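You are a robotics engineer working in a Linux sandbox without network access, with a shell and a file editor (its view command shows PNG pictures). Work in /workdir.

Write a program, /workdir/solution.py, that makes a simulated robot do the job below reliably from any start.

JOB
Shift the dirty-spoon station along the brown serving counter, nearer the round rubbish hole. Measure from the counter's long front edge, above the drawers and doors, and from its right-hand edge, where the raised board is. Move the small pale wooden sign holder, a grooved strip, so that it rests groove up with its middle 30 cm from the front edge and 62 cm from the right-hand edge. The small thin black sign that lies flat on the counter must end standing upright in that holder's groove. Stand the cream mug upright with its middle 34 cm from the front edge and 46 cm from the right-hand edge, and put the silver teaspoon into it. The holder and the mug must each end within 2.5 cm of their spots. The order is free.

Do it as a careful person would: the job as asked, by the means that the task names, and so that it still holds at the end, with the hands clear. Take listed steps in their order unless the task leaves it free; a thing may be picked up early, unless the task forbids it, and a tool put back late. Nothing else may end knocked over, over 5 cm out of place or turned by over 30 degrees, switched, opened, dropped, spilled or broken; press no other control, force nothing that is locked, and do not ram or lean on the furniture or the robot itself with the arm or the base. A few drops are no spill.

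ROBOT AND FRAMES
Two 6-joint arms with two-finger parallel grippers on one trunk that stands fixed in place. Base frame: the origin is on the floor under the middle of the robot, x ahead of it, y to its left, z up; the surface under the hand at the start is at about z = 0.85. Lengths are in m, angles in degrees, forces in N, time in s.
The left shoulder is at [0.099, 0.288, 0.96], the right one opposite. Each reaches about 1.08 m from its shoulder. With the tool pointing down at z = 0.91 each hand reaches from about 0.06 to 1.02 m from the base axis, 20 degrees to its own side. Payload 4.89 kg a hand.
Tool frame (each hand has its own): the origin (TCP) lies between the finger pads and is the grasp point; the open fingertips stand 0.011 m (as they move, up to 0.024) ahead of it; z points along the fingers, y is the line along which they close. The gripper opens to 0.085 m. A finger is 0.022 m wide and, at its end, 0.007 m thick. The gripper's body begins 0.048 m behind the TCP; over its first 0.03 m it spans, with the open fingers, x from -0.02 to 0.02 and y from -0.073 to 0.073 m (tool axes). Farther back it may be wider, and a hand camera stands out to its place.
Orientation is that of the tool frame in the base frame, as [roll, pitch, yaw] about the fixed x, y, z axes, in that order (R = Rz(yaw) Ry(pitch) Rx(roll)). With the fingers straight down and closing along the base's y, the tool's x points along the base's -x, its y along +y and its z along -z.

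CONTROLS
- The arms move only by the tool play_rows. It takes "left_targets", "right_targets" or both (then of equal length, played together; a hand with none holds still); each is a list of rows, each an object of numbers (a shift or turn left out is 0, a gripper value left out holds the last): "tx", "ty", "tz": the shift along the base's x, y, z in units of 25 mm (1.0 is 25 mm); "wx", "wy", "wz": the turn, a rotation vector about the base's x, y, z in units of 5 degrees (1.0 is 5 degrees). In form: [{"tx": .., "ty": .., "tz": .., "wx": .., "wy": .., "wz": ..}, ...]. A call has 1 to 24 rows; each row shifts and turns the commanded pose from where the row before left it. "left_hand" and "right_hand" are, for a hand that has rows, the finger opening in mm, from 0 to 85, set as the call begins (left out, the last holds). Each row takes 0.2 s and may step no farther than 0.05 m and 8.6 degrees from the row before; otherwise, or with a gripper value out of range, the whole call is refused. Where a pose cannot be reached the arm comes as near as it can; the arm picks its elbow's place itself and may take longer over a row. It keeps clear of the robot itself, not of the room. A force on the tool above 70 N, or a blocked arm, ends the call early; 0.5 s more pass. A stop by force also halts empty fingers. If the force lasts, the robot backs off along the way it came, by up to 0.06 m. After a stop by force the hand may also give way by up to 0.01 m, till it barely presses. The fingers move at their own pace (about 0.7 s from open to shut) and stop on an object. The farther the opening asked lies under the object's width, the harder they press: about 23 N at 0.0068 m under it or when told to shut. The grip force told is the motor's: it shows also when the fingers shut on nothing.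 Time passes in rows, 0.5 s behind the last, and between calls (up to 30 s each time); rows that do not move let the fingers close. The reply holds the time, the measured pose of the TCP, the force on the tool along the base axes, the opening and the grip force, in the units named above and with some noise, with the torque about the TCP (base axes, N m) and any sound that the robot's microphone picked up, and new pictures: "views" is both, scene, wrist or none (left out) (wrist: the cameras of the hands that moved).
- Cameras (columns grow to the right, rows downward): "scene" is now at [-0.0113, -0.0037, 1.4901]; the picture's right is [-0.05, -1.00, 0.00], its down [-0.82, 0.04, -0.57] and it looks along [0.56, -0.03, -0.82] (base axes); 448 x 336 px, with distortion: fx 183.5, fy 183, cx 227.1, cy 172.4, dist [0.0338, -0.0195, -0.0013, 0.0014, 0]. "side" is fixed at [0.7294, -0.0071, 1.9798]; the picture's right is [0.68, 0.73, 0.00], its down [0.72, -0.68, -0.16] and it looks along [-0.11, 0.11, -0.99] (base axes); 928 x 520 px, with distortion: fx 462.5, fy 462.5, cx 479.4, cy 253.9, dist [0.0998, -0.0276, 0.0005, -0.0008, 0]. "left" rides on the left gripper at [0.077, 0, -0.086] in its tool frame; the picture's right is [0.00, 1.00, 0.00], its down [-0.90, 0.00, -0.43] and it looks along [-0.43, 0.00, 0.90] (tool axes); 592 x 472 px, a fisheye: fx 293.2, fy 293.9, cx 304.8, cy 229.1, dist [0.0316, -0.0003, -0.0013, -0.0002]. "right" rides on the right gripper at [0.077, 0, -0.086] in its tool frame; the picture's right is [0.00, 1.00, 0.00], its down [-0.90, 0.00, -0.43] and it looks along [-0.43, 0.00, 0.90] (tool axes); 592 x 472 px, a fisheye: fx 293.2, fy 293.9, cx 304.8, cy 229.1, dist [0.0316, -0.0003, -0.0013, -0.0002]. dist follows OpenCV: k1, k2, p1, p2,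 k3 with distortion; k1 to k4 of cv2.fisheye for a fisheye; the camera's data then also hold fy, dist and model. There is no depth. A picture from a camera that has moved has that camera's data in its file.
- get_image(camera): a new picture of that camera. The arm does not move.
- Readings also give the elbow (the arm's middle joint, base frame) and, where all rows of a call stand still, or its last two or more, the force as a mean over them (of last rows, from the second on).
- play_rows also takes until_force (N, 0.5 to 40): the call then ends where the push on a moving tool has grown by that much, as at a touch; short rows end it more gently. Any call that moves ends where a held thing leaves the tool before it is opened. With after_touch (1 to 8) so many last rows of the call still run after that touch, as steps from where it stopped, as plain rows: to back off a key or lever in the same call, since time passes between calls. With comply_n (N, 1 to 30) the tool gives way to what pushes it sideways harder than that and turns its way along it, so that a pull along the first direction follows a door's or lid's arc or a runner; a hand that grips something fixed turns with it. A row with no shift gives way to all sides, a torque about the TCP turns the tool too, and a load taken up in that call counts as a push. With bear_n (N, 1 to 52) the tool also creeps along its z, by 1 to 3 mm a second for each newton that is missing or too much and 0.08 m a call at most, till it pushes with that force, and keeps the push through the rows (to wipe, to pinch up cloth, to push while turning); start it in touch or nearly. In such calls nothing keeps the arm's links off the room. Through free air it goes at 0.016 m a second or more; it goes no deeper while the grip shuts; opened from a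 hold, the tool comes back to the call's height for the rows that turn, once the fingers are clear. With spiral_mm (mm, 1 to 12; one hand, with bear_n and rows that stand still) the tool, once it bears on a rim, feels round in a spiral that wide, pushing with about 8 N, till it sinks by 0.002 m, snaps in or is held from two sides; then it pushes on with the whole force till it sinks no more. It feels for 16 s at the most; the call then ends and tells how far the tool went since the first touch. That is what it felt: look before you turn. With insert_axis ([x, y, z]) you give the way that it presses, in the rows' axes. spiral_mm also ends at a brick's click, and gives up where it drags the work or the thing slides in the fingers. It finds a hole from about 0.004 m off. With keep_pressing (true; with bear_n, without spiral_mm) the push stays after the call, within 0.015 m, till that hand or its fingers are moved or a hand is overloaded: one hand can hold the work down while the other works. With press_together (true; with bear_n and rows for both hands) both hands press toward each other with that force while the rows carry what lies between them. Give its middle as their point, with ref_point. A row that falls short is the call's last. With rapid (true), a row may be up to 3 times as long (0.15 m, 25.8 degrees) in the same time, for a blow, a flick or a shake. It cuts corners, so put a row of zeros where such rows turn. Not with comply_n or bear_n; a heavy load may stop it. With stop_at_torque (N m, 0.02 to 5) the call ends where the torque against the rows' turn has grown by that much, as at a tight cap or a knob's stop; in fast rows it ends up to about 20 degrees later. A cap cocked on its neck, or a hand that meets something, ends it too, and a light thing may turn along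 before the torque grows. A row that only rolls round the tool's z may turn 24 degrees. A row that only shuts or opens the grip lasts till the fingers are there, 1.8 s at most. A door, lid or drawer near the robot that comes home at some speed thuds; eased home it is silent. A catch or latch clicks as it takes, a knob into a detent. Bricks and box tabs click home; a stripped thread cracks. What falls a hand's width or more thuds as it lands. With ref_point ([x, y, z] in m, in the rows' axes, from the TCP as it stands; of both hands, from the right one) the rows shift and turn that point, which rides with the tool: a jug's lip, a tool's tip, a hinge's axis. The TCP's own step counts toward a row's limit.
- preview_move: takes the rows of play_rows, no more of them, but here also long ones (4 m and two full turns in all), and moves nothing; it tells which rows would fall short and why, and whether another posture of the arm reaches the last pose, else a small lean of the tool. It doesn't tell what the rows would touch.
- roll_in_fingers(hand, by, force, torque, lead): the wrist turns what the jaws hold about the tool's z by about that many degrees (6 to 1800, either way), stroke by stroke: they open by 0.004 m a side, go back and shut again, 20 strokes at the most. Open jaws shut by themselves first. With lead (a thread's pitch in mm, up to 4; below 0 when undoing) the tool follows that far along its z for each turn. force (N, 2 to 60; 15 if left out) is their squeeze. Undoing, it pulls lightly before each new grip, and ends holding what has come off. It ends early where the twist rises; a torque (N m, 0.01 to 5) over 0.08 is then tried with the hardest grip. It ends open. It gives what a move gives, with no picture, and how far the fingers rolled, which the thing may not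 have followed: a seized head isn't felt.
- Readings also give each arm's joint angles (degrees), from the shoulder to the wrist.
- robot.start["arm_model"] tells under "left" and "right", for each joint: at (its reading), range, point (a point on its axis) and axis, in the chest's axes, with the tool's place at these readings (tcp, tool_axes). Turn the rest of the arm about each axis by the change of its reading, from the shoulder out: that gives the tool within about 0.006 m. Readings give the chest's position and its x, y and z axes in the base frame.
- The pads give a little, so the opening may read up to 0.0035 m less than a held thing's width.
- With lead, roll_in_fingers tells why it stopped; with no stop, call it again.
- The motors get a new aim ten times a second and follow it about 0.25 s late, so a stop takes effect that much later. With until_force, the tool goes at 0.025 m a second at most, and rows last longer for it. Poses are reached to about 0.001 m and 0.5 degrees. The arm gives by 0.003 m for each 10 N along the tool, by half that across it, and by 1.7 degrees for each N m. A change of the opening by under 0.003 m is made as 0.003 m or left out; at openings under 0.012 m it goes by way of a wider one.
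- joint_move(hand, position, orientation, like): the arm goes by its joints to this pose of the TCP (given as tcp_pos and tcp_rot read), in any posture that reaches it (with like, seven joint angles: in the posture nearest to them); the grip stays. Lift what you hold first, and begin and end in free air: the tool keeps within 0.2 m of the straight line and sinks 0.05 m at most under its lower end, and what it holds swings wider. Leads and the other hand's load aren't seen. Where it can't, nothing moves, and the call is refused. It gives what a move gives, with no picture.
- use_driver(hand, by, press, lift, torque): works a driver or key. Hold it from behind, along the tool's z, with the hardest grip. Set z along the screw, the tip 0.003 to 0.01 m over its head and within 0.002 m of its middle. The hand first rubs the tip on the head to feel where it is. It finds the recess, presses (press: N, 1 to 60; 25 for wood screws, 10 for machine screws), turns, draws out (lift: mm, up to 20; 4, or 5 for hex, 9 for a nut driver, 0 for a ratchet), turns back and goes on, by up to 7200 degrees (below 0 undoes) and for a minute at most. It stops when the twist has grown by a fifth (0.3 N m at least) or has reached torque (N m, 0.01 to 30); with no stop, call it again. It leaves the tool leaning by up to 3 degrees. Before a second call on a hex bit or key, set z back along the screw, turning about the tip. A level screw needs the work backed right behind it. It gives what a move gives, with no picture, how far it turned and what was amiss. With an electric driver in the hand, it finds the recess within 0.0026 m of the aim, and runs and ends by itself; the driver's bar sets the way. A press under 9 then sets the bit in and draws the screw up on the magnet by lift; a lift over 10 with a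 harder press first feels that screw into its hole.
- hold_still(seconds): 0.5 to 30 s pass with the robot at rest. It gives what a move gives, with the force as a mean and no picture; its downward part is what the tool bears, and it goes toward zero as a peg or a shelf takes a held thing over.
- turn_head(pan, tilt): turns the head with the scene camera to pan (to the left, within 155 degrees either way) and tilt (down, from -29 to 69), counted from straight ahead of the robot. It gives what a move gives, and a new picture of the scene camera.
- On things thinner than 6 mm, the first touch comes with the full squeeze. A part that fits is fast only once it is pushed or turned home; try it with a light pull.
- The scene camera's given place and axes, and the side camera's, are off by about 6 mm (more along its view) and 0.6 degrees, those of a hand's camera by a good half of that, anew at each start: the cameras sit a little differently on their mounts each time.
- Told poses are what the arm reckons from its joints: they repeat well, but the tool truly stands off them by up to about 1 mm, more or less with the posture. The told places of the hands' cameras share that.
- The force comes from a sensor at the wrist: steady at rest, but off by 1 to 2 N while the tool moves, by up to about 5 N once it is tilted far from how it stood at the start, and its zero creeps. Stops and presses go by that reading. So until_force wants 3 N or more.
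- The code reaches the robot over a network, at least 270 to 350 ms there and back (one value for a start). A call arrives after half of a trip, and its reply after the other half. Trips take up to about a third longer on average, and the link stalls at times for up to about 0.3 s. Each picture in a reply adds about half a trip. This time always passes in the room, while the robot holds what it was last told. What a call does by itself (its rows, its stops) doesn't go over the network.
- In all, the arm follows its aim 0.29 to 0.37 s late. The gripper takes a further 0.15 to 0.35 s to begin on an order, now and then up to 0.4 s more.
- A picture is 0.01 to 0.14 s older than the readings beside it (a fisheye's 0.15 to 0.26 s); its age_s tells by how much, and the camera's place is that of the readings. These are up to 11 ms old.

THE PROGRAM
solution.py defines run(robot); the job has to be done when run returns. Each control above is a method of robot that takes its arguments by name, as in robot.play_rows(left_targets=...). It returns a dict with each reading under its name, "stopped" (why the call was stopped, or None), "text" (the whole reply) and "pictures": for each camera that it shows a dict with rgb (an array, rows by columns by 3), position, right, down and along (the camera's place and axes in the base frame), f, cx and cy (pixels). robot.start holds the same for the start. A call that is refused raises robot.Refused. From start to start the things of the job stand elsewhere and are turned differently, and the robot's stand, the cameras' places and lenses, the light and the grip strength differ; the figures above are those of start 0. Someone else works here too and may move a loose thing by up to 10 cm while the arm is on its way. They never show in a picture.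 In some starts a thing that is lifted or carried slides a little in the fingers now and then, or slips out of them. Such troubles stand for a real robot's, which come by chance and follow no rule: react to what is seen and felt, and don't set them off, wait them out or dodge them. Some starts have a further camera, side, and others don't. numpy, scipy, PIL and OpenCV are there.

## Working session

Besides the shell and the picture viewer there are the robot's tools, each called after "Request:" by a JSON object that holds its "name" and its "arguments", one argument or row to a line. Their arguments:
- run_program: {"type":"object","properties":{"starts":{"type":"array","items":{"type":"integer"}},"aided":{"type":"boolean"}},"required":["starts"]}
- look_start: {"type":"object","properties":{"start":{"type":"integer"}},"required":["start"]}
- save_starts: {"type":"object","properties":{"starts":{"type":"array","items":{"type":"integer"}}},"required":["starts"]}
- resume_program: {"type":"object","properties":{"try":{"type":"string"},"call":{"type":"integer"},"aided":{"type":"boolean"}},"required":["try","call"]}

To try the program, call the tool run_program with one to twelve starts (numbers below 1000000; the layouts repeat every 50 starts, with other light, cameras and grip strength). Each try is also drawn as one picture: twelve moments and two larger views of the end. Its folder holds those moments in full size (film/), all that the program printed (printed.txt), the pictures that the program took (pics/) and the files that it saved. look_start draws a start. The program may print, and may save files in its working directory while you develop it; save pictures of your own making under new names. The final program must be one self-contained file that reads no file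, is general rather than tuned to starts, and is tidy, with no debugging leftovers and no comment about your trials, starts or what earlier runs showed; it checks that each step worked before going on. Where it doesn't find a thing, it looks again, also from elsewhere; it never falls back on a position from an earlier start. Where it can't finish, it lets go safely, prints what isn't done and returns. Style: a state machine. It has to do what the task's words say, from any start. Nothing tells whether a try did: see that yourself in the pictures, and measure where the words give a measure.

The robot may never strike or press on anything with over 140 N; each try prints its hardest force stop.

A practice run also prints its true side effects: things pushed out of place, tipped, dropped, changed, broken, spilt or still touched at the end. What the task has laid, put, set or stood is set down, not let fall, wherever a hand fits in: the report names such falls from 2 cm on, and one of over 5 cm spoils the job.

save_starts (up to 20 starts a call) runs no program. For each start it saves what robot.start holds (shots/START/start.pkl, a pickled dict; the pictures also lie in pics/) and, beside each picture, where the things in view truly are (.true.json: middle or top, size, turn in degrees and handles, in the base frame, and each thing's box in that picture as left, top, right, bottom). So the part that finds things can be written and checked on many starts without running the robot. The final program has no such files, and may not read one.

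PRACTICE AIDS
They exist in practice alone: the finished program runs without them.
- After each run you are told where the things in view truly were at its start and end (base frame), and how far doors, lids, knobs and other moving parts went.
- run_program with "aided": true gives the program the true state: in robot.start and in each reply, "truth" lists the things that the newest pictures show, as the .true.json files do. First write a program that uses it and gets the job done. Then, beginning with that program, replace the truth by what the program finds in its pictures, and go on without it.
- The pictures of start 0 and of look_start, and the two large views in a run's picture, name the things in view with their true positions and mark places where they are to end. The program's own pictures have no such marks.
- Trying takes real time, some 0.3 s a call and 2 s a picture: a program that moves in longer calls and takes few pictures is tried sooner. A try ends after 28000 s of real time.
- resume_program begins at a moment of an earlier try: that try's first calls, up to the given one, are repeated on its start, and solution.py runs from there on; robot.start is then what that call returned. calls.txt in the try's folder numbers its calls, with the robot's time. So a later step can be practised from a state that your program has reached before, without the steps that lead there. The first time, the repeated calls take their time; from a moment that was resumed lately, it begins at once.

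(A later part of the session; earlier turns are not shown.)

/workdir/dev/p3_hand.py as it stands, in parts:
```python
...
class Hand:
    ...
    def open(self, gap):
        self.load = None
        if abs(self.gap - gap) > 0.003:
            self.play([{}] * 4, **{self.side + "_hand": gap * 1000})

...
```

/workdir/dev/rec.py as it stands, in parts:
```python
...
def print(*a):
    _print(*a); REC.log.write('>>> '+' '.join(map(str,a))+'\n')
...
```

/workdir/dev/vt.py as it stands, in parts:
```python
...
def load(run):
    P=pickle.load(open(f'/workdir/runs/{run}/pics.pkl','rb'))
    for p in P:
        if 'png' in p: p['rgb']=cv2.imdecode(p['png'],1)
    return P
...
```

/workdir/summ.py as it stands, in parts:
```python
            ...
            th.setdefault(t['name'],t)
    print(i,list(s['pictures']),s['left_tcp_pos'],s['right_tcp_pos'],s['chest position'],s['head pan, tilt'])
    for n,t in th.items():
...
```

```bash
cd /workdir/dev; cat p3_hand.py
```

```text
# ---------------------------------------------------------------------- arms

class Chain:
    """Kinematics of one arm, built from the model that the robot gives."""

    ELBOW, WRIST = 2, 4
    RESERVE = math.radians(8.0)    # kept at planned poses, so that the way between them stays in reach

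    def __init__(self, start, side):
        model = start["arm_model"][side]
        chest = pose(start["chest position"], np.array(start["chest axes"]).T)
        self.live = [i for i, axis in enumerate(model["axis"]) if np.linalg.norm(axis) > 0.5]
        self.rest = np.radians(model["at"])[self.live]
        self.axes = [unit(chest[:3, :3] @ model["axis"][i]) for i in self.live]
        self.points = placed(chest, model["point"])[self.live]
        self.tool = chest @ pose(model["tcp"], Rotation.from_matrix(np.array(model["tool_axes"]).T).as_matrix())
        limits = np.array(model["range"], float)[self.live] + [3.0, -3.0]
        limits[self.ELBOW] = 9.0, 156.0     # neither stretched out nor folded against the robot
        limits[self.WRIST] = 10.0, 165.0    # away from the wrist's singular postures
        self.low, self.high = np.radians(limits).T

    def forward(self, joints):
        """The tool's pose, and the axis and a point of each joint."""
        spin, shift, axes, points = np.eye(3), np.zeros(3), [], []
        for axis, point, angle in zip(self.axes, self.points, joints - self.rest):
            axes.append(spin @ axis)
            points.append(spin @ point + shift)
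            spin = spin @ cv2.Rodrigues(axis * angle)[0]
            shift = points[-1] - spin @ point
        return pose(shift, spin) @ self.tool, np.array(axes), np.array(points)

    def solve(self, goal, joints):
        for _ in range(15):
            tool, axes, points = self.forward(joints)
            error = np.r_[goal[:3, 3] - tool[:3, 3], cv2.Rodrigues(goal[:3, :3] @ tool[:3, :3].T)[0].ravel()]
            if np.abs(error).max() < 5e-4:
                return joints
            jacobian = np.vstack([np.cross(axes, tool[:3, 3] - points).T, axes.T])
            change = np.linalg.solve(jacobian.T @ jacobian + 1e-5 * np.eye(6), jacobian.T @ error)
            joints = joints + change * min(1.0, 0.4 / np.abs(change).max())
        return None

    def follow(self, joints, goals, reserve=0.0):
        """Joint angles after straight moves through the goals, or None if they cannot be made."""
        low, high = np.minimum(self.low + reserve, joints - 0.01), np.maximum(self.high, joints + 0.01)
        for goal in interpolate(self.forward(joints)[0], goals, 0.06, 15.0):
            joints = self.solve(goal, joints)
            if joints is None or np.any(joints < low) or np.any(joints > high):
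                return None
        return joints

    def posture(self, goal):
        """Joint angles for a pose in the arm's usual posture, or None if it is out of reach."""
        joints = self.rest.copy()
        swing = bearing(goal[:3, 3] - self.points[0]) - bearing(self.tool[:3, 3] - self.points[0])
        joints[0] += math.radians(swing) * self.axes[0][2]
        tool, axes, _ = self.forward(joints)
        joints[-1] += np.radians(step_between(tool, goal)[1]) @ axes[-1]
        for waypoint in interpolate(self.forward(joints)[0], [goal], 0.15, 30.0):
            joints = self.solve(waypoint, joints)
            if joints is None:
                return None
        joints[-1] = wrapped(joints[-1], 2 * math.pi)
        return joints if np.all((self.low + self.RESERVE < joints) & (joints < self.high)) else None


class Hand:
    """One arm with its gripper and camera."""

    ROWS_PER_CALL = 24
    # Balls around the fingers, the knuckles, the body and the camera: x, y, z, radius.
    BALLS = np.array([[0, 0.018, 0.012, 0.012], [0, -0.018, 0.012, 0.012],
                      [0, 0.03, -0.02, 0.018], [0, -0.03, -0.02, 0.018],
                      [0, 0.048, -0.055, 0.024], [0, -0.048, -0.055, 0.024],
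                      [0, 0, -0.095, 0.042], [0, 0, -0.16, 0.045], [*CAMERA_AT, 0.028]])

    def __init__(self, robot, side):
        self.robot, self.side = robot, side
        self.chain = Chain(robot.start, side)
        self.shoulder = self.chain.points[0]
        self.mount = None    # correction of the camera's told pose, once it is measured
        self.load = None
        self.note(robot.start)

    def note(self, reply):
        axes = Rotation.from_euler("xyz", reply[self.side + "_tcp_rot"], degrees=True).as_matrix()
        self.pose = pose(reply[self.side + "_tcp_pos"], axes)
        self.joints = np.radians(reply[self.side + "_joint angles"])[self.chain.live]
        self.gap = reply[self.side + "_finger_gap"]
        return reply

    def view(self):
        reply = self.robot.get_image(camera=self.side)
        return View(reply["pictures"][self.side], self.mount, self.pose, self.gap)

    def home_bearing(self, point):
        """The bearing `back` at which the wrist is unturned over a point."""
        outward = point - self.shoulder
        offset = math.degrees(math.asin(min(1.0, 0.13 / apart(point, self.shoulder))))
        return bearing(-outward) + math.copysign(offset, self.shoulder[1])

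    def reaches(self, first, *others):
        joints = self.chain.posture(first)
        return joints is not None and self.chain.follow(joints, others, Chain.RESERVE) is not None

    def rows(self, poses):
        rows = []
        for before, after in zip([self.pose, *poses], poses):
            shift, spin = step_between(before, after)
            rows.append(dict(zip(("tx", "ty", "tz", "wx", "wy", "wz"), [*map(float, shift / 0.025), *map(float, spin / 5)])))
        return rows

    def previews_well(self, goals):
        reply = self.robot.preview_move(**{self.side + "_targets": self.rows(goals)})
        return "fall short" not in reply["text"]

    def play(self, rows, **options):
        reply = self.note(self.robot.play_rows(**{self.side + "_targets": rows}, **options))
        if self.load and self.gap < 0.001:
            raise Trouble(f"the {self.load} has left the fingers")
        return reply["stopped"]

    def move(self, *goals, step=0.04, angle=8.0, **options):
        """Go straight through the goals; raises Trouble unless the hand arrives."""
        stopped = self.run_through(goals, step, angle, options)
        shift, spin = step_between(self.pose, goals[-1])
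        if stopped or np.linalg.norm(shift) > 0.008 or np.linalg.norm(spin) > 2.5:
            raise Trouble(f"the {self.side} hand did not arrive: {stopped or 'it fell short'}")

    def feel(self, *goals, step=0.002, angle=1.0, force=4.0):
        """Go slowly through the goals until something is touched; tells whether it was."""
        stopped = self.run_through(goals, step, angle, {"until_force": force})
        if stopped and "force" not in stopped:
            raise Trouble(f"the {self.side} hand was stopped: {stopped}")
        return bool(stopped)

    def run_through(self, goals, step, angle, options):
        poses = interpolate(self.pose, goals, step, angle)
        rows = self.rows(poses)
        for first in range(0, len(rows), self.ROWS_PER_CALL):
            part = rows[first:first + self.ROWS_PER_CALL]
            stopped = self.play(part, **options)
            if stopped:
                return stopped
            if np.linalg.norm(step_between(self.pose, poses[first + len(part) - 1])[0]) > 0.015:
                return "it left its path"
        return None

    def shift(self, offset, step=0.015):
        self.move(shifted(self.pose, offset), step=step)

    def open(self, gap):
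        self.load = None
        if abs(self.gap - gap) > 0.003:
            self.play([{}] * 4, **{self.side + "_hand": gap * 1000})

    def take(self, thing, thinnest, thickest):
        """Shut the fingers, and check by their gap that they hold the thing."""
        self.play([{}] * 6, **{self.side + "_hand": 0})
        if not thinnest < self.gap < thickest:
            gap = self.gap
            self.open(gap + 0.02)
            raise Trouble(f"the fingers shut to {gap * 1000:.0f} mm, which is not the {thing}")
        self.load = thing

    def raised(self, frame, level):
        """The pose lifted until all of the hand is above a level, and drawn in if that is out of reach."""
        lowest = np.min(placed(frame, self.BALLS[:, :3])[:, 2] - self.BALLS[:, 3])
        lifted = shifted(frame, max(0.0, level - lowest) * UP)
        inward = heading(bearing(self.shoulder - frame[:3, 3]))
        nearer = (shifted(lifted, pull * inward) for pull in (0.0, 0.02, 0.04, 0.07, -0.03))
        return next((option for option in nearer if self.reaches(option)), lifted)

    def travel(self, goal, level):
        """Go to a pose by way of the free air above a level."""
        up, over = self.raised(self.pose, level), self.raised(goal, level)
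        middle = (up[:3, 3] + over[:3, 3]) / 2
        outward = unit((middle - self.shoulder) * [1, 1, 0])
        middle += outward * (np.clip(apart(middle, self.shoulder), 0.45, 0.78) - apart(middle, self.shoulder))
        unturned = tool_pose(middle, self.home_bearing(middle))
        halfway = [self.raised(interpolate(end, [unturned], 1.0, 100.0)[0], level) for end in (up, over)]
        routes = [[up, over, goal], [up, unturned, over, goal], [up, halfway[0], unturned, halfway[1], over, goal]]
        for route in routes:
            if self.chain.follow(self.joints, route) is not None and self.previews_well(route):
                return self.move(*route)
        raise Trouble(f"the {self.side} hand has no way to its next pose")

    def clearance(self, frame, posts):
        """Least distance between the hand at a pose and upright posts (centre, radius, top)."""
        centres, radii = placed(frame, self.BALLS[:, :3]), self.BALLS[:, 3]
        least = math.inf
        for at, radius, top in posts:
            beside = np.maximum(np.linalg.norm((centres - at)[:, :2], axis=1) - radius, 0.0)
            above = np.maximum(centres[:, 2] - top, 0.0)
            least = min(least, np.min(np.hypot(beside, above) - radii))
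        return least
```

```bash
cd /workdir/dev; cat p4_job.py
```

```text
# ------------------------------------------------------------------- the job

Carry = namedtuple("Carry", "hand grasp release target")
Scoop = namedtuple("Scoop", "hand from_right side")


class Job:
    """The state machine.  Each state is a method that returns the next state."""

    ATTEMPTS = 7
    AIR = 0.135            # above this height over the counter the hands move freely
    LIFT = 0.028           # height at which things are carried
    OVERHANG = 0.027       # of the sign's crest over the front edge
    SCOOP_PITCH = 35.0     # of the fingers, below level, when they take the sign
    SCOOP_GAP = 0.040
    SIGN_BITE = 0.025      # how far the pads reach onto the sign
    SIGN_LEAN = 5.0        # the sign enters the groove with one corner first
    SPOON_BITE = 0.027     # of the grasp, from the end of the handle

    def __init__(self, robot):
        self.robot = robot
        self.hands = [Hand(robot, "right"), Hand(robot, "left")]
        self.hand = None
        self.counter = None
        self.seen = {}            # latest place of each thing that rests on the counter
        self.spoon_lean = None    # bearing of the spoon's handle while it is in the mug
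        self.sign_stands = False
        self.face_up = False      # of the sign, as it lies
        self.scoop = None
        self.undone = {MUG: "the mug is not on its spot", SPOON: "the spoon is not in the mug",
                       HOLDER: "the holder is not on its spot", SIGN: "the sign is not standing in the holder"}
        self.attempts = Counter()

    def run(self):
        checks = {MUG: self.check_mug, SPOON: self.check_spoon, HOLDER: self.check_holder, SIGN: self.check_sign}
        fallback = {self.survey: self.survey, self.finish: None, **{check: check for check in checks.values()},
                    self.move_mug: self.check_mug, self.move_holder: self.check_holder,
                    self.take_spoon: self.check_spoon, self.put_spoon: self.check_mug,
                    self.slide_sign: self.check_sign, self.take_sign: self.check_sign,
                    self.stand_sign: self.check_holder}
        state, troubles = self.survey, Counter()
        while state is not None:
            try:
                state = state()
            except (Trouble, self.robot.Refused) as trouble:
                print(f"{state.__name__}: {trouble}")
                troubles[state] += 1
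                self.recover()
                state = fallback[state] if troubles[state] <= self.ATTEMPTS or state == self.finish else self.finish
        if self.undone:
            print("Not done: " + "; ".join(self.undone.values()) + ".")
        else:
            print("Done: the mug and the holder are on their spots, with the spoon and the sign in them.")

    # ---- states

    def survey(self):
        """Find the counter with the head camera, then measure its edges with a hand camera."""
        self.counter = self.rough_counter()
        self.use(self.hands[0])
        views = [self.look_at(self.counter.point(0.09, from_right), 0.33, self.counter.yaw + 180.0)
                 for from_right in (0.9, 0.6, 0.27)]
        self.counter = measure_counter(views, self.counter)
        self.note_things(views)
        return self.check_mug

    def check_mug(self):
        self.locate(MUG)
        return self.judge(MUG, self.on_spot(MUG), self.move_mug, self.check_spoon)

    def check_spoon(self):
        self.spoon_lean = None
        if MUG not in self.seen:
            return self.check_holder
        for swing in (0.0, 30.0):
            view = self.look_at(self.seen[MUG].at + MUG_HEIGHT * UP, 0.18, swing=swing)
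            self.spoon_lean = spoon_in_mug(view, self.seen[MUG])
            if self.spoon_lean is not None:
                self.seen.pop(SPOON, None)
                break
        return self.judge(SPOON, self.spoon_lean is not None, self.take_spoon, self.check_holder)

    def check_holder(self):
        self.locate(HOLDER)
        return self.judge(HOLDER, self.on_spot(HOLDER), self.move_holder, self.check_sign)

    def check_sign(self):
        self.sign_stands = False
        if HOLDER not in self.seen:
            return self.finish
        holder = self.seen[HOLDER]
        self.sign_stands = sign_in_holder(self.look_at(holder.at, 0.26, self.facing(holder), lean=25.0), holder)
        if self.sign_stands:
            self.seen.pop(SIGN, None)
        return self.judge(SIGN, self.sign_stands, self.slide_sign, self.finish)

    def move_mug(self):
        self.carry(MUG, self.plan_carry(MUG, self.mug_grasps), opening=0.036, gaps=(0.002, 0.014), hover=0.045)
        return self.check_mug

    def move_holder(self):
        self.carry(HOLDER, self.plan_carry(HOLDER, self.holder_grasps), opening=0.048, gaps=(0.020, 0.028), hover=0.035)
        return self.check_holder

    def take_spoon(self):
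        """Pinch the spoon's handle, with the bowl on the camera's side."""
        spoon = self.locate(SPOON)
        point = spoon.at - (SPOON_LENGTH / 2 - self.SPOON_BITE) * heading(spoon.yaw)
        for hand, lean, skew in product(self.hands, (0.0, 10.0), (0.0, 5.0, -5.0, 10.0, -10.0)):
            grasp = tool_pose(point, spoon.yaw + skew, lean, (0.011 * np.sign(lean), 0, TIP))
            if self.fits(hand, shifted(grasp, 0.06 * UP), grasp) and self.spoon_drop(hand) is not None:
                break
        else:
            raise Trouble("no hand can get at the spoon")
        self.use(hand)
        self.approach(SPOON, shifted(grasp, 0.004 * UP), opening=0.030, hover=0.018)
        if not hand.feel(shifted(grasp, -0.006 * UP)):
            raise Trouble("the fingertips found no counter beside the spoon")
        hand.shift(0.0006 * UP)
        self.confirm(SPOON)
        hand.take(SPOON, 0.002, 0.016)
        del self.seen[SPOON]
        hand.shift(self.LIFT * UP, step=0.01)
        return self.put_spoon

    def put_spoon(self):
        """Carry the spoon low to the mug, then lower it in bowl first and let go."""
        hand = self.hand
        back, lean = self.spoon_drop(hand)
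        bowl = np.array([SPOON_LENGTH - self.SPOON_BITE, 0.0, TIP - 0.004])
        beside = self.seen[MUG].at + 0.15 * heading(back)
        beside[2] = hand.pose[2, 3]
        self.carry_low(tool_pose(beside, back), [(bowl * part, 0.015) for part in (0.0, 0.5, 1.0)])
        for _ in range(3):
            mug = self.seen[MUG]
            hand.move(hand.raised(hand.pose, mug.at[2] + 0.11), step=0.025)
            hand.move(tool_pose(mug.at + 0.05 * heading(back) + 0.115 * UP, back, 35.0, bowl), step=0.025, angle=6.0)
            self.seen[MUG] = find(MUG, hand.view(), mug.at, 0.13)
            if self.seen[MUG] is None:
                del self.seen[MUG]
                raise Trouble("the mug is not where the spoon was taken")
            if apart(self.seen[MUG].at, mug.at) < 0.015:
                break
            back, lean = self.spoon_drop(hand)
        inside = self.spoon_inside(back, lean)
        hand.move(shifted(inside, 0.095 * UP), step=0.02, angle=6.0)
        if hand.feel(inside, step=0.005, force=3.5) and hand.pose[2, 3] > inside[2, 3] + 0.025:
            raise Trouble("the spoon met the mug's rim")
        self.confirm(MUG)
        hand.open(0.026)
        hand.shift(0.05 * UP + 0.035 * heading(back))
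        return self.check_mug

    def slide_sign(self):
        """Slide the flat sign, held by its crest and foot, until the crest overhangs the front edge."""
        sign = self.locate(SIGN)
        self.face_up = shows_text(self.hand.view(), sign)
        self.scoop = self.plan_scoop(sign)
        self.use(self.scoop.hand)
        target = self.sign_at_edge(self.scoop.from_right)
        for _ in range(5):
            off_edge, aside = np.abs(np.subtract(self.counter.measure(sign.at), self.counter.measure(target.at)))
            if off_edge < 0.004 and aside < 0.012 and abs(wrapped(sign.yaw - target.yaw)) < 5.0:
                return self.take_sign
            self.slide(sign, target)
            sign = self.seen[SIGN] = find(SIGN, self.hand.view(), self.seen[SIGN].at, 0.05) or self.locate(SIGN)
        raise Trouble("the sign does not follow the fingers")

    def take_sign(self):
        """Get one finger under the overhang, tip the sign up with it, and shut on its faces."""
        hand, sign = self.hand, self.seen[SIGN]
        outward = heading(sign.yaw)
        above, before, under, *tipping = self.scoop_poses(sign, self.scoop.side)
        hand.open(self.SCOOP_GAP)
        hand.travel(above, self.counter.top + 0.06)
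        hand.move(before, step=0.015)
        self.confirm(SIGN)
        if hand.feel(under, step=0.004, force=6.0) or hand.feel(*tipping, step=0.005, force=6.0):
            raise Trouble("a finger met the counter under the sign")
        hand.take(SIGN, 0.001, 0.006)
        del self.seen[SIGN]
        hand.move(shifted(hand.pose, 0.008 * UP), shifted(hand.pose, 0.015 * UP - 0.05 * outward), step=0.01)
        foot = self.sign_foot()
        upright = placed(hand.pose, foot) - 0.02 * outward + 0.01 * UP
        back = bearing(hand.pose[:3, 0])
        hand.move(tool_pose(upright, back, 0.0, foot), step=0.02, angle=5.0)
        for about in (90.0, -90.0) if self.face_up else ():
            turning = [tool_pose(upright, back + about * part, 0.0, foot) for part in (1, 2)]
            if hand.chain.follow(hand.joints, turning, Chain.RESERVE) is not None:
                hand.move(*turning, angle=6.0)    # so that its text faces the front
                break
        return self.stand_sign

    def stand_sign(self):
        """Lower the sign into the groove, telling by the depth of the touch whether it is in."""
        hand, foot = self.hand, self.sign_foot()
        corner = foot + [SIGN_WIDTH / 2, 0.0, 0.0]
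        ends = [(foot + [x, 0.0, 0.0], 0.012) for x in (-0.04, 0.0, 0.04)]
        for offsets in ((0.0, 0.0006, -0.0006), (0.0, 0.0012, -0.0012), (0.0003, -0.0003, 0.0018, -0.0018)):
            holder = self.sight_groove(ends)
            back = self.groove_bearing(holder)
            beside = tool_pose(placed(hand.pose, foot), back, self.SIGN_LEAN, foot)
            if not hand.feel(beside, shifted(beside, -(self.LIFT + 0.015) * UP)):
                raise Trouble("the sign found no counter under it")
            sag = placed(hand.pose, corner)[2] - self.counter.top
            hand.shift(0.026 * UP, step=0.01)
            if apart(self.sight_groove(ends).at, holder.at) > 0.01:
                continue
            holder = self.seen[HOLDER]
            back = self.groove_bearing(holder)
            for offset in offsets:
                end = holder.at + SIGN_WIDTH / 2 * heading(back) + offset * heading(back + 90.0) + sag * UP
                over = tool_pose(end + (HOLDER_HEIGHT + 0.003) * UP, back, self.SIGN_LEAN, corner)
                hand.move(shifted(over, 0.005 * UP), step=0.01)
                hand.move(over, step=0.002)
                hand.move(over)
                touched = hand.feel(shifted(over, -0.018 * UP), step=0.001)
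                depth = end[2] + HOLDER_HEIGHT - placed(hand.pose, corner)[2]
                if touched and 0.007 < depth < 0.0145:
                    hand.feel(tool_pose(placed(hand.pose, corner), back, 0.0, corner), step=0.001, angle=0.5)
                    hand.open(0.024)
                    hand.shift(0.045 * UP, step=0.01)
                    return self.check_mug
                hand.shift((depth + 0.008) * UP, step=0.005)
                if depth > 0.004:
                    break
        raise Trouble("the sign does not enter the groove")

    def finish(self):
        if self.hand is not None:
            self.hand.move(self.hand.raised(self.hand.pose, self.counter.top + 0.18))
        return None

    def judge(self, thing, is_done, remedy, onward):
        """Record what a check found, and choose between mending it and going on."""
        if is_done:
            self.undone.pop(thing, None)
            return onward
        self.undone.setdefault(thing, f"the {thing} is out of place again")
        self.attempts[thing] += 1
        return remedy if self.attempts[thing] <= self.ATTEMPTS else onward

    def recover(self):
        """Set down whatever the working hand holds, and lift the hand clear."""
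        hand = self.hand
        if hand is None:
            return
        try:
            if hand.load and hand.gap > 0.001:
                hand.feel(shifted(hand.pose, -0.2 * UP), step=0.004)
        except (Trouble, self.robot.Refused) as trouble:
            print(f"while setting down: {trouble}")
        try:
            if hand.load:
                self.seen[hand.load] = Place(np.array([*hand.pose[:2, 3], self.counter.top]), 0.0)
                hand.open(max(hand.gap + 0.012, 0.024))
            if hand.pose[2, 3] < self.counter.top + 0.11:
                hand.shift(-0.035 * hand.pose[:3, 2])
            hand.move(hand.raised(hand.pose, self.counter.top + self.AIR), step=0.02)
        except (Trouble, self.robot.Refused) as trouble:
            print(f"while backing off: {trouble}")

    # ---- looking

    def use(self, hand):
        """Make a hand the working one: the other waits aside, and its camera is measured once."""
        if hand is not self.hand:
            idle = next(other for other in self.hands if other is not hand)
            aside = idle.shoulder + 0.38 * heading(math.copysign(45.0, idle.shoulder[1]))
            aside[2] = self.counter.top + 0.35
            idle.travel(tool_pose(aside, idle.home_bearing(aside)), self.counter.top + 0.25)
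            self.hand = hand
        if hand.mount is None:
            self.measure_camera(hand)

    def measure_camera(self, hand):
        """Measure how the hand's camera sits, from several views of the wood's grain."""
        patch = self.counter.point(0.17, np.clip(self.counter.measure(hand.shoulder)[1], 0.5, 0.8))
        home = hand.home_bearing(patch)
        views = []
        for swing, distance, lean in ((0, 0.34, 0), (-70, 0.25, 0), (0, 0.25, 25), (70, 0.25, 0)):
            goal = tool_pose(patch, home + swing, lean, CAMERA_AT + distance * SIGHT)
            if hand.reaches(goal):
                hand.travel(goal, self.counter.top + self.AIR)
                views.append(hand.view())
        hand.mount, top = measure_mount(views, patch)
        self.counter = CounterTop([*self.counter.corner[:2], top], self.counter.yaw, self.counter.length)

    def rough_counter(self):
        return rough_counter([])

    def look_at(self, point, distance, back=None, swing=0.0, lean=0.0):
        """A view of a point from a hand's camera, as nearly in the way asked as reach allows."""
        hands = sorted(self.hands, key=lambda hand: hand is not self.hand)
        for hand, extra, wanted in product(hands, (0.0, 12.0, 24.0, 36.0), (back, None)):
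            side = hand.home_bearing(point) + swing if wanted is None else wanted
            goal = tool_pose(point, side, min(lean + extra, 45.0), CAMERA_AT + distance * SIGHT)
< truncated 64 characters >)
            if hand.reaches(goal):
                self.use(hand)
                hand.travel(goal, self.counter.top + self.AIR)
                return hand.view()
        raise Trouble("no hand's camera can be brought over the place to look at")

    def note_things(self, views):
        for thing, view in product((MUG, SPOON, HOLDER, SIGN), views):
            if thing not in self.seen:
                place = find(thing, view, self.counter.point(0.2, self.counter.measure(view.position)[1]), 0.3)
                if place is not None:
                    self.seen[thing] = place

    def locate(self, thing):
        """Find a thing: where it was last seen, then all along the counter, from several sides."""
        last = self.seen.pop(thing, None)
        hints = [] if last is None else [(last.at, 0.27, 0.16, swing) for swing in (0.0, 35.0)]
        hints += [(self.counter.point(0.22, from_right), 0.36, 0.28, swing)
                  for swing in (0.0, -35.0) for from_right in (0.45, 0.7, 0.95, 1.15)]
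        for point, distance, radius, swing in hints:
            place = find(thing, self.look_at(point, distance, swing=swing), point, radius)
            if place is not None and apart(place.at, point) > 0.04:
                place = find(thing, self.look_at(place.at, 0.27, swing=swing), place.at, 0.16)
            if place is not None:
                self.seen[thing] = place
                return place
        raise Trouble(f"the {thing} is nowhere to be seen")

    def confirm(self, thing):
        """Check from where the hand is that the thing still lies where it was seen."""
        if not still_there(thing, self.hand.view(), self.seen[thing]):
            raise Trouble(f"the {thing} is no longer where it was seen")

    def on_spot(self, thing):
        return apart(self.seen[thing].at, self.counter.point(*SPOTS[thing])) < SPOT_TOLERANCE

    def facing(self, holder):
        """Bearing of the holder's long side that is turned to the front edge."""
        outward = self.counter.yaw + 180.0
        return outward + wrapped(holder.yaw + 90.0 - outward, 180.0)

    # ---- keeping clear

    def posts(self, without=None):
        """Upright posts (centre, radius, top) that enclose the mug and the holder."""
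        posts, top = [], self.counter.top
        if MUG in self.seen and without != MUG:
            at, yaw = self.seen[MUG]
            posts += [(at, MUG_RADIUS, top + MUG_HEIGHT), (at + 0.058 * heading(yaw), 0.014, top + 0.08)]
            if self.spoon_lean is not None:
                posts.append((at + 0.05 * heading(self.spoon_lean), 0.018, top + 0.125))
        if HOLDER in self.seen and without != HOLDER:
            at, yaw = self.seen[HOLDER]
            height = GROOVE_FLOOR + SIGN_HEIGHT if self.sign_stands else HOLDER_HEIGHT
            posts += [(at + x * heading(yaw), 0.014, top + height) for x in np.linspace(-0.04, 0.04, 5)]
        return posts

    def fits(self, hand, *poses, without=None):
        """Whether a hand can pass through the poses, clear of the other things."""
        posts = self.posts(without)
        return all(hand.clearance(frame, posts) > 0.003 for frame in poses) and hand.reaches(*poses)

    def carry_low(self, goal, load):
        """Carry a load, given as discs (tool-frame centre, radius), low along the free front of the counter."""
        hand, posts = self.hand, self.posts(self.hand.load)
        middle = (hand.pose[:3, 3] + goal[:3, 3]) / 2
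        swerves = (0.0,) if apart(hand.pose[:3, 3], goal[:3, 3]) < 0.06 else ()
        depth = self.counter.measure(middle)[0]
        swerves += tuple(lane - depth for lane in (min(depth, 0.27), 0.2, 0.13))
        routes = []
        for swerve, about in product(swerves, (0.0, 180.0)):
            spin = step_between(hand.pose, goal)[1]
            axes = turn(UP, about) @ cv2.Rodrigues(np.radians(spin) / 2)[0] @ hand.pose[:3, :3]
            route = [pose(middle + swerve * self.counter.inward, axes), goal]
            if hand.chain.follow(hand.joints, route) is None:
                continue
            room = 0.015
            for frame in interpolate(hand.pose, route, 0.015, 10.0)[1:]:
                room = min(room, hand.clearance(frame, posts))
                for (point, size), (at, radius, top) in product(load, posts):
                    if top > self.counter.top + self.LIFT - 0.006:
                        room = min(room, apart(placed(frame, point), at) - size - radius)
            routes.append((-room, len(routes), route))
        for lack, _, route in sorted(routes):
            if lack < 0.0 and hand.previews_well(route):
                return hand.move(*route, step=0.02, angle=5.0)
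        hand.move(hand.raised(hand.pose, self.counter.top + 0.2), step=0.02)
        hand.travel(goal, self.counter.top + 0.2)

    # ---- the mug and the holder

    def approach(self, thing, grasp, opening, hover):
        """Bring the open fingers around a thing, checking at the last moment that it is still there."""
        self.hand.open(opening)
        self.hand.travel(shifted(grasp, hover * UP), self.counter.top + self.AIR)
        self.confirm(thing)
        if self.hand.feel(grasp, step=0.004):
            raise Trouble(f"the fingers met something on their way around the {thing}")

    def carry(self, thing, plan, opening, gaps, hover):
        hand = plan.hand
        self.use(hand)
        self.approach(thing, plan.grasp, opening, hover)
        self.confirm(thing)
        hand.take(thing, *gaps)
        centre = placed(np.linalg.inv(hand.pose), self.seen[thing].at)
        hand.shift(self.LIFT * UP, step=0.007)
        self.seen[thing] = plan.target
        self.carry_low(shifted(plan.release, self.LIFT * UP), [(centre, 0.06 if thing == MUG else 0.05)])
        if not hand.feel(shifted(plan.release, -0.012 * UP)):
            raise Trouble(f"the {thing} found no counter under it")
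        hand.open(opening)
        hand.shift(0.05 * UP)

    def plan_carry(self, thing, grasps):
        """The most upright grasp that takes a thing to its spot, or else part of the way there."""
        place, spot = self.seen[thing], self.counter.point(*SPOTS[thing])
        from_right = (self.counter.measure(place.at)[1] + SPOTS[thing][1]) / 2
        stops = [self.counter.point(0.27, from_right + aside) for aside in (0.0, 0.06, -0.06)]
        for target in [spot] + [stop for stop in stops if apart(stop, spot) < apart(place.at, spot) - 0.1]:
            for hand, lean in product(self.hands, (0.0, 12.0, 22.0)):
                plans = sorted(grasps(hand, place, target, lean), key=lambda option: option[0])
                fitting = {}
                for _, grasp, release, yaw in plans:
                    for frame in (release, grasp):
                        if frame.tobytes() not in fitting:
                            fitting[frame.tobytes()] = self.fits(hand, shifted(frame, 0.055 * UP), frame, without=thing)
                        if not fitting[frame.tobytes()]:
                            break
                    else:
                        return Carry(hand, grasp, release, Place(target, yaw))
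        raise Trouble(f"no hand can take the {thing} toward its spot")

    def mug_grasps(self, hand, mug, target, lean):
        """Grasps of the rim, away from the handle and the spoon: (cost, grasp, release, new yaw)."""
        def at_rim(centre, back, side):
            rim = centre + side * (MUG_RADIUS - MUG_WALL / 2) * heading(back + 90.0) + (MUG_HEIGHT - 0.013) * UP
            return tool_pose(rim, back, lean, (0.012 * math.sin(math.radians(lean)), 0.0, 0.008))

        swings = np.arange(-105.0, 106.0, 15.0)
        for side, first in product((1, -1), swings):
            back = hand.home_bearing(mug.at) + first
            azimuth = back + side * 90.0
            if abs(wrapped(azimuth - mug.yaw)) < 55.0:
                continue
            if self.spoon_lean is not None and abs(wrapped(azimuth - self.spoon_lean)) < 85.0:
                continue
            grasp = at_rim(mug.at, back, side)
            for second in swings:
                new_back = hand.home_bearing(target) + second
                yaw = mug.yaw + new_back - back
                handle_astray = abs(wrapped(yaw - (self.counter.yaw - 120.0)))
                cost = handle_astray + 0.5 * (abs(first) + abs(second))
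                yield cost + (500.0 if handle_astray > 75.0 else 0.0), grasp, at_rim(target, new_back, side), yaw

    def holder_grasps(self, hand, holder, target, lean):
        """Grasps across the holder that leave it along the front edge: (cost, grasp, release, new yaw)."""
        held = (0.011 * np.sign(lean), 0.0, TIP)
        for back, new_back in product(holder.yaw + np.array([0.0, 180.0]), self.counter.yaw + np.array([90.0, -90.0])):
            cost = abs(wrapped(back - hand.home_bearing(holder.at))) + abs(wrapped(new_back - back))
            grasp, release = (tool_pose(at + 0.003 * UP + held[0] * heading(side), side, lean, held)
                              for at, side in ((holder.at, back), (target, new_back)))
            yield cost, grasp, release, new_back

    # ---- the spoon

    def spoon_inside(self, back, lean):
        """Tool pose that holds the spoon's bowl just over the mug's floor."""
        tip = self.seen[MUG].at + 0.017 * heading(back) + (MUG_FLOOR + 0.005) * UP
        return tool_pose(tip, back, lean, (SPOON_LENGTH - self.SPOON_BITE, 0.0, TIP - 0.004))

    def spoon_drop(self, hand):
        """Bearing and lean at which a hand can lower the spoon into the mug, or None."""
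        mug = self.seen[MUG]
        posts = self.posts()[1:]
        for room, swing in product((0.02, 0.004), (0.0, -15.0, 15.0, -30.0, 30.0, -45.0, 45.0)):
            back = hand.home_bearing(mug.at) + swing
            inside = self.spoon_inside(back, 65.0)
            if hand.clearance(inside, posts) > room and hand.reaches(shifted(inside, 0.095 * UP), inside):
                return back, 65.0
        return None

    # ---- the sign

    def sign_at_edge(self, from_right):
        return Place(self.counter.point(SIGN_HEIGHT / 2 - self.OVERHANG, from_right), self.counter.yaw + 180.0)

    def slide(self, sign, target):
        """Slide the sign to a place at the front edge, turning it well inside the counter."""
        hand, change = self.hand, wrapped(target.yaw - sign.yaw)
        from_front, from_right = self.counter.measure(sign.at)
        lane = self.counter.point(np.clip(from_front, 0.075, 0.15), from_right)
        for part, flip in product((1.0, 0.5), (90.0, -90.0)):
            yaw = sign.yaw + part * change
            stops = [sign, Place(lane, sign.yaw), Place(lane, (sign.yaw + yaw) / 2), Place(lane, yaw)]
            if part == 1.0:
                stops += [Place(target.at + 0.06 * self.counter.inward, yaw), target]
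            stroke = [tool_pose(at, turned + flip, 0.0, (0, 0, OPEN_TIP)) for at, turned in stops]
            if self.fits(hand, shifted(stroke[0], 0.06 * UP), *stroke):
                break
        else:
            raise Trouble("the hand cannot get at the sign")
        self.approach(SIGN, shifted(stroke[0], 0.006 * UP), opening=0.085, hover=0.012)
        if not hand.feel(shifted(stroke[0], -0.006 * UP)):
            raise Trouble("the fingertips found no counter beside the sign")
        self.confirm(SIGN)
        hand.shift(0.001 * UP)
        hand.take(SIGN, SIGN_HEIGHT - 0.006, SIGN_HEIGHT + 0.003)
        height = (hand.pose[2, 3] + 0.0015 - stroke[0][2, 3]) * UP
        self.seen[SIGN] = stops[-1]
        hand.move(*(shifted(frame, height) for frame in stroke), step=0.012, angle=5.0)
        hand.open(0.085)
        hand.move(shifted(hand.pose, 0.02 * UP), shifted(hand.pose, 0.11 * UP), step=0.025)

    def scoop_poses(self, sign, side):
        """Tool poses that take the lower finger down to, under and up with the sign's crest."""
        inward, pitch = -heading(sign.yaw), math.radians(self.SCOOP_PITCH)
        ahead = inward * math.cos(pitch) - UP * math.sin(pitch)
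        normal = inward * math.sin(pitch) + UP * math.cos(pitch)
        across = side * np.cross(UP, inward)
        crest = sign.at - SIGN_HEIGHT / 2 * inward
        touching = pose(crest + (self.SIGN_BITE - TIP + 0.001) * ahead + self.SCOOP_GAP / 2 * normal,
                        np.column_stack([across, np.cross(ahead, across), ahead]))
        # Shutting the fingers lifts the crest by the last half of their gap.
        rise = pitch - (self.SCOOP_GAP - SIGN_THICKNESS) / 2 / SIGN_HEIGHT + 0.015
        tipping = [shifted(touching, SIGN_HEIGHT * ((1 - math.cos(angle)) * inward + math.sin(angle) * UP))
                   for angle in np.linspace(0.0, rise, 4)]
        return [shifted(touching, 0.05 * UP - 0.032 * inward), shifted(touching, -0.004 * UP - 0.032 * inward),
                shifted(touching, -0.004 * UP), *tipping]

    def plan_scoop(self, sign):
        """The hand, and the nearest place along the front edge, at which the sign can be taken."""
        now = self.counter.measure(sign.at)[1]
        places = [now, *sorted(np.arange(0.3, self.counter.length - 0.07, 0.02), key=lambda v: abs(v - now))]
        holder = self.seen[HOLDER]
        for hand, from_right, side in product(self.hands, places, (1, -1)):
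            if from_right > self.counter.length - 0.06:
                continue
            back = self.counter.yaw + side * 90.0
            over_groove = tool_pose(holder.at + 0.035 * UP, back, 0.0, self.sign_foot())
            if hand.reaches(*self.scoop_poses(self.sign_at_edge(from_right), side)) and hand.reaches(over_groove):
                return Scoop(hand, from_right, side)
        raise Trouble("no hand can take the sign at the front edge")

    def sign_foot(self):
        """Middle of the held sign's lower edge, in the tool frame."""
        return np.array([0.0, 0.0, TIP + SIGN_HEIGHT - self.SIGN_BITE])

    def groove_bearing(self, holder):
        back = bearing(self.hand.pose[:3, 0])
        return back + wrapped(holder.yaw - back, 180.0)

    def sight_groove(self, load):
        """Hold the sign just in front of the holder, and measure the holder from there."""
        hand = self.hand
        for _ in range(3):
            last = self.seen[HOLDER]
            front = last.at + 0.032 * heading(self.facing(last)) + self.LIFT * UP
            goal = tool_pose(front, self.groove_bearing(last), 0.0, self.sign_foot())
            if apart(goal[:3, 3], hand.pose[:3, 3]) > 0.05:
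                self.carry_low(goal, load)
            else:
                hand.move(goal, step=0.015)
            holder = find(HOLDER, hand.view(), last.at, 0.15)
            if holder is None:
                break
            self.seen[HOLDER] = holder
            if apart(holder.at, last.at) < 0.006 and abs(wrapped(holder.yaw - last.yaw, 180.0)) < 4.0:
                return holder
        raise Trouble("the holder is not where the sign was taken")


def run(robot):
    Job(robot).run()
```

```bash
cd /workdir/dev; cat aid.py rec.py vt.py dump.py
```

```text
# ---- practice stand-ins
def _t(name): return REC.truth[name]
NAMES={MUG:'dirty spoon mug',SPOON:'teaspoon',HOLDER:'sign holder',SIGN:'dirty spoons sign'}
def _place(thing):
    t=_t(NAMES[thing]); yaw=t['yaw']+{MUG:-90,SIGN:-90}.get(thing,0)
    return Place(np.array([*t['centre'][:2],0.85]),yaw)
def _frame():
    t=_t('middle counter top'); u=heading(t['yaw']+90); v=heading(t['yaw']+180)
    return CounterTop(np.array(t['top'])-0.34*u-0.64*v,t['yaw']+90,1.12)
def rough_counter(views): return _frame()
def measure_counter(views,rough): return _frame()
def measure_mount(views,patch): return np.eye(4),0.85
def find(thing,view,at,radius):
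    p=_place(thing); t=_t(NAMES[thing])
    if t['centre'][2]<0.8 or (thing==SPOON and 30<t['tilt']<150) or (thing==SIGN and abs(t['tilt']-90)>60): return None
    if thing==SIGN and shows_text(view,p): p=Place(p.at,p.yaw+180)
    return p if apart(p.at,at)<radius else None
def shows_text(view,sign):
    g=np.linspace(-0.025,0.025,40); v,ok=view.sample(view.rgb,plane_grid(lying(sign.at,sign.yaw),g,g))
    if ok.mean()<0.3: return False
    b=v[ok][:,2]; return np.percentile(b,92)>np.percentile(b,30)+45
def still_there(thing,view,place): return apart(_place(thing).at,place.at)<0.005
def spoon_in_mug(view,mug):
    t=_t('teaspoon')
    return bearing(np.array(t['centre'])-mug.at) if apart(t['centre'],mug.at)<0.045 and 30<t['tilt']<150 else None
def sign_in_holder(view,holder):
    t=_t(NAMES[SIGN]); return apart(t['centre'],holder.at)<0.02 and (t['tilt']<15 or t['tilt']>165)

# ---- practice recorder
import pickle as _pk, sys as _sys, traceback as _tb
PEEK=MUG
class _Rec:
    def __init__(s,robot):
        s.r=robot; s.start=robot.start; s.Refused=robot.Refused; s.truth={}; s.pics=[]; s.last=dict(robot.start); s.log=open('log.txt','w'); s.n=0; s.job=None
        s.note(robot.start,'start')
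    def where(s):
        f=_sys._getframe(2); names=[]
        while f is not None:
            n=f.f_code.co_name
            if n=='run': break
            if n not in('play','run_through','view','call','note','<lambda>','previews_well'): names.append(n)
            f=f.f_back
        return '.'.join(names[::-1])
    def note(s,rep,tag):
        s.last.update(rep); fresh={}
        for t in rep.get('truth') or []: fresh[t['name']]=t
        s.truth.update(fresh)
        for cam,p in (rep.get('pictures') or {}).items():
            q=dict(p); q['png']=cv2.imencode('.png',q.pop('rgb'))[1]; q.update(cam=cam,tag=tag,truth={k:v for k,v in s.truth.items() if 'sachet' not in k and 'dough' not in k},fresh=list(fresh),t=s.last['t'],n=s.n)
            if cam in('left','right'):
                q['tool']=pose(s.last[cam+'_tcp_pos'],Rotation.from_euler('xyz',s.last[cam+'_tcp_rot'],degrees=True).as_matrix()); q['gap']=s.last[cam+'_finger_gap']
                if s.job: q['mount']=[h.mount for h in s.job.hands if h.side==cam][0]; q['seen']={k:tuple(v) for k,v in s.job.seen.items() if v is not None}; q['load']=s.job.hand.load if s.job.hand else None
            s.pics.append(q)
            s.log.write('      pic %d %s '%(len(s.pics)-1,cam)+' '.join('%s%s y%s t%s'%(k.split()[-1],v['centre'],v['yaw'],v['tilt']) for k,v in fresh.items() if k in('dirty spoon mug','teaspoon','sign holder','dirty spoons sign'))+'\n')
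    def __getattr__(s,name):
        def call(**kw):
            rep=getattr(s.r,name)(**kw); tag=s.where(); s.n+=1
            side='left' if 'left_targets' in kw else 'right'
            if name=='play_rows':
                s.log.write('%d %.1f %s %s n%d %s pos%s F%s gap%s q%s %s\n'%(s.n,rep['t'],tag,side[0],len(kw[side+'_targets']),{k:v for k,v in kw.items() if 'targets' not in k} or '',rep[side+'_tcp_pos'],rep[side+'_force'],rep[side+'_finger_gap'],[round(a) for a in rep[side+'_joint angles']],(rep['stopped'] or '')[:150]))
            elif name=='preview_move':
                if 'fall short' in rep['text']: s.log.write('%d %s PREVIEW %s\n'%(s.n,tag,rep['text'][:200]))
            else: s.log.write('%d %s %s\n'%(s.n,tag,name))
            if name!='preview_move': s.note(rep,tag)
            if PEEK and name=='play_rows' and s.job.hand and s.job.hand.load==PEEK: s.note(s.r.get_image(camera=side),tag+'.peek')
            s.log.flush(); return rep
        return call
_print=print
def print(*a):
    _print(*a); REC.log.write('>>> '+' '.join(map(str,a))+'\n')
def run(robot):
    global REC
    REC=_Rec(robot)
    try:
        REC.job=Job(REC); REC.job.run()
        c=REC.job.counter
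        if c is not None: print('counter',c.corner.round(4),round(c.yaw,2),round(c.length,3))
    finally: _pk.dump(REC.pics,open('pics.pkl','wb'))
# test harness
import sys,pickle,glob,os,json,time
src=''.join(open('/workdir/dev/'+f).read() for f in ['p1_base.py','p2a_view.py','p2b_counter.py','p2c_things.py'] if os.path.exists('/workdir/dev/'+f))
exec(compile(src,'vision','exec'))
NAMES={MUG:'dirty spoon mug',SPOON:'teaspoon',HOLDER:'sign holder',SIGN:'dirty spoons sign'}
def load(run):
    P=pickle.load(open(f'/workdir/runs/{run}/pics.pkl','rb'))
    for p in P:
        if 'png' in p: p['rgb']=cv2.imdecode(p['png'],1)
    return P
def mkview(p,mount=None): return View(p,mount,p.get('tool'),p.get('gap'))
def true_frame(tr):
    t=tr['middle counter top']; u=heading(t['yaw']+90); v=heading(t['yaw']+180)
    return CounterTop(np.array(t['top'])-0.34*u-0.64*v,t['yaw']+90,1.12)
def calib(P,cam='right'):
    ps=[p for p in P if 'measure_camera' in p['tag'] and p['cam']==cam][:4]
    c=true_frame(P[0]['truth']); sh=np.array([0.06,-0.42 if cam=='right' else 0.42,0])
    patch=c.point(0.17,np.clip(c.measure(sh)[1],0.5,0.8))
    return measure_mount([mkview(p) for p in ps],patch)
RUNS=[os.path.basename(os.path.dirname(f)) for f in sorted(glob.glob('/workdir/runs/*/pics.pkl')) if int(os.path.basename(os.path.dirname(f))[:3])>=9]
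def save(name,ims,cols,sc=1):
    ims=[np.clip(i,0,255).astype(np.uint8) for i in ims]; ims=[cv2.cvtColor(i,cv2.COLOR_GRAY2RGB) if i.ndim==2 else i for i in ims]
    h=max(i.shape[0] for i in ims); w=max(i.shape[1] for i in ims); M=np.zeros((h*-(-len(ims)//cols),w*cols,3),np.uint8)
    for k,i in enumerate(ims): M[k//cols*h:k//cols*h+i.shape[0],k%cols*w:k%cols*w+i.shape[1]]=i
    if sc!=1: M=cv2.resize(M,None,fx=sc,fy=sc,interpolation=cv2.INTER_CUBIC if sc>1 else cv2.INTER_AREA)
    cv2.imwrite('/workdir/v/'+name+'.png',M[...,::-1])
def faceup(p,v,at):
    g=np.linspace(-0.025,0.025,40); x,ok=v.sample(v.rgb,plane_grid(lying(at,0),g,g))
    if ok.mean()<0.3: return False
    b=x[ok][:,2]; return np.percentile(b,92)>np.percentile(b,30)+45
def tplace(p,thing,v=None):
    """true resting place or None"""
    t=p['truth'].get(NAMES[thing])
    if t is None or t.get('yaw') is None: return None
    at=np.array([*t['centre'][:2],0.85]); yaw=t['yaw']+{MUG:-90,SIGN:-90}.get(thing,0)
    z={MUG:.894,SPOON:.855,HOLDER:.859,SIGN:.851}[thing]
    if abs(t['centre'][2]-z)>0.0025: return None
    if thing==MUG: at=at-0.0135*heading(yaw)
    if thing==SIGN and v is not None and faceup(p,v,at): yaw+=180
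    return Place(at,yaw)
_C={}
def views(run):
    P=load(run); cal={}
    for cam in('left','right'):
        try: cal[cam]=calib(P,cam)
        except Exception as e: pass
    for i,p in enumerate(P):
        if p['cam'] in cal and p['tag']!='start': yield i,p,mkview(p,cal[p['cam']][0]),cal[p['cam']][1]
import sys,pickle,cv2,numpy as np
def load(run):
    P=pickle.load(open(f'/workdir/runs/{run}/pics.pkl','rb'))
    for p in P:
        if 'png' in p: p['rgb']=cv2.imdecode(p['png'],1)
    return P
if __name__=='__main__':
    run=sys.argv[1]; cols=int(sys.argv[2]); sc=float(sys.argv[3]); P=load(run)
    ims=[]
    for i in map(int,sys.argv[4:]):
        im=cv2.resize(P[i]['rgb'][...,::-1],(int(592*sc),int(472*sc)),interpolation=cv2.INTER_CUBIC if sc>1 else cv2.INTER_AREA).copy()
        cv2.putText(im,f"{i} {P[i]['tag'][-32:]}",(4,14),0,0.45,(0,255,255),1); ims.append(im)
    while len(ims)%cols: ims.append(ims[0]*0)
    cv2.imwrite('/workdir/v/d.png',np.vstack([np.hstack(ims[i:i+cols]) for i in range(0,len(ims),cols)]))
```

```bash
cd /workdir; ls runs; ls shots/0 shots/0/pics; cat mont.py; python3 - <<'E'
import pickle,cv2,numpy as np
ims=[]
for k in [0,1,2,3,4,5,6,7,8,9,20,28]:
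    s=pickle.load(open(f'shots/{k}/start.pkl','rb'))
    im=s['pictures']['scene']['rgb'][...,::-1].copy(); cv2.putText(im,f"{k} {im.shape[:2]} {s['head pan, tilt']}",(4,14),0,0.45,(0,255,255),1)
    ims.append(cv2.resize(im,(448,336)))
    print(k,list(s['pictures']),s['pictures']['scene']['f'],np.round(s['pictures']['scene']['position'],2),s['right_tcp_pos'],s['left_tcp_pos'])
cv2.imwrite('v/d.png',np.vstack([np.hstack(ims[i:i+4]) for i in range(0,12,4)]))
E
```

```text
003_start20
004_start0
005_start7
006_start1
007_start1
008_start2
009_start2
010_start0
010_start20
010_start28
010_start53
010_start55
010_start61
011_start55
011_start61
shots/0:
pics
start.pkl

shots/0/pics:
000_left.json
000_left.png
000_left.true.json
000_right.json
000_right.png
000_right.true.json
000_scene.json
000_scene.png
000_scene.true.json
000_side.json
000_side.png
000_side.true.json
import sys,cv2,numpy as np
def mont(files,out,cols=2,scale=1.0,crop=None):
    ims=[cv2.imread(f) if isinstance(f,str) else f for f in files]
    if crop: ims=[i[crop[1]:crop[3],crop[0]:crop[2]] for i in ims]
    ims=[cv2.resize(i,None,fx=scale,fy=scale,interpolation=cv2.INTER_CUBIC if scale>1 else cv2.INTER_AREA) for i in ims]
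    h=max(i.shape[0] for i in ims);w=max(i.shape[1] for i in ims)
    rows=(len(ims)+cols-1)//cols
    M=np.zeros((rows*h,cols*w,3),np.uint8)
    for k,i in enumerate(ims):
        M[k//cols*h:k//cols*h+i.shape[0],k%cols*w:k%cols*w+i.shape[1]]=i
    cv2.imwrite(out,M)
if __name__=='__main__':
    mont(sys.argv[4:],sys.argv[1],int(sys.argv[2]),float(sys.argv[3]))
0 ['scene', 'right', 'left', 'side'] 183.5 [-0.01 -0.    1.49] [0.3854, -0.0439, 1.2529] [0.4808, 0.4054, 1.1726]
1 ['scene', 'right', 'left', 'side'] 206.8 [0.   0.02 1.51] [0.5395, -0.1522, 1.1502] [0.5734, 0.329, 1.1543]
2 ['scene', 'right', 'left', 'side'] 185.0 [-0.  -0.   1.5] [0.3746, -0.1001, 1.2361] [0.4657, 0.312, 1.1718]
3 ['scene', 'right', 'left', 'side'] 207.1 [-0.01 -0.    1.49] [0.446, -0.1617, 1.2049] [0.5489, 0.3235, 1.173]
4 ['scene', 'right', 'left', 'side'] 240.0 [0.   0.02 1.5 ] [0.5304, -0.181, 1.1578] [0.4883, 0.2755, 1.2497]
5 ['scene', 'right', 'left', 'side'] 212.1 [-0.   0.   1.5] [0.4515, -0.1441, 1.1991] [0.4857, 0.2791, 1.2479]
6 ['scene', 'right', 'left', 'side'] 194.5 [-0.   0.   1.5] [0.4548, -0.1352, 1.1952] [0.5117, 0.3094, 1.2111]
7 ['scene', 'right', 'left', 'side'] 206.9 [-0.    0.01  1.5 ] [0.4646, -0.0928, 1.1599] [0.5495, 0.3886, 1.1537]
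8 ['scene', 'right', 'left', 'side'] 188.1 [-0.    0.01  1.5 ] [0.4473, -0.1564, 1.2178] [0.4669, 0.3101, 1.1856]
9 ['scene', 'right', 'left', 'side'] 191.3 [-0.01  0.    1.49] [0.5271, -0.1898, 1.1888] [0.4304, 0.2005, 1.257]
20 ['scene', 'right', 'left', 'side'] 216.9 [ 0.01 -0.01  1.52] [0.4535, -0.1386, 1.2384] [0.4743, 0.2982, 1.2075]
28 ['scene', 'right', 'left', 'side'] 227.0 [ 0.   -0.01  1.51] [0.3819, -0.0704, 1.2193] [0.5228, 0.368, 1.1748]
```

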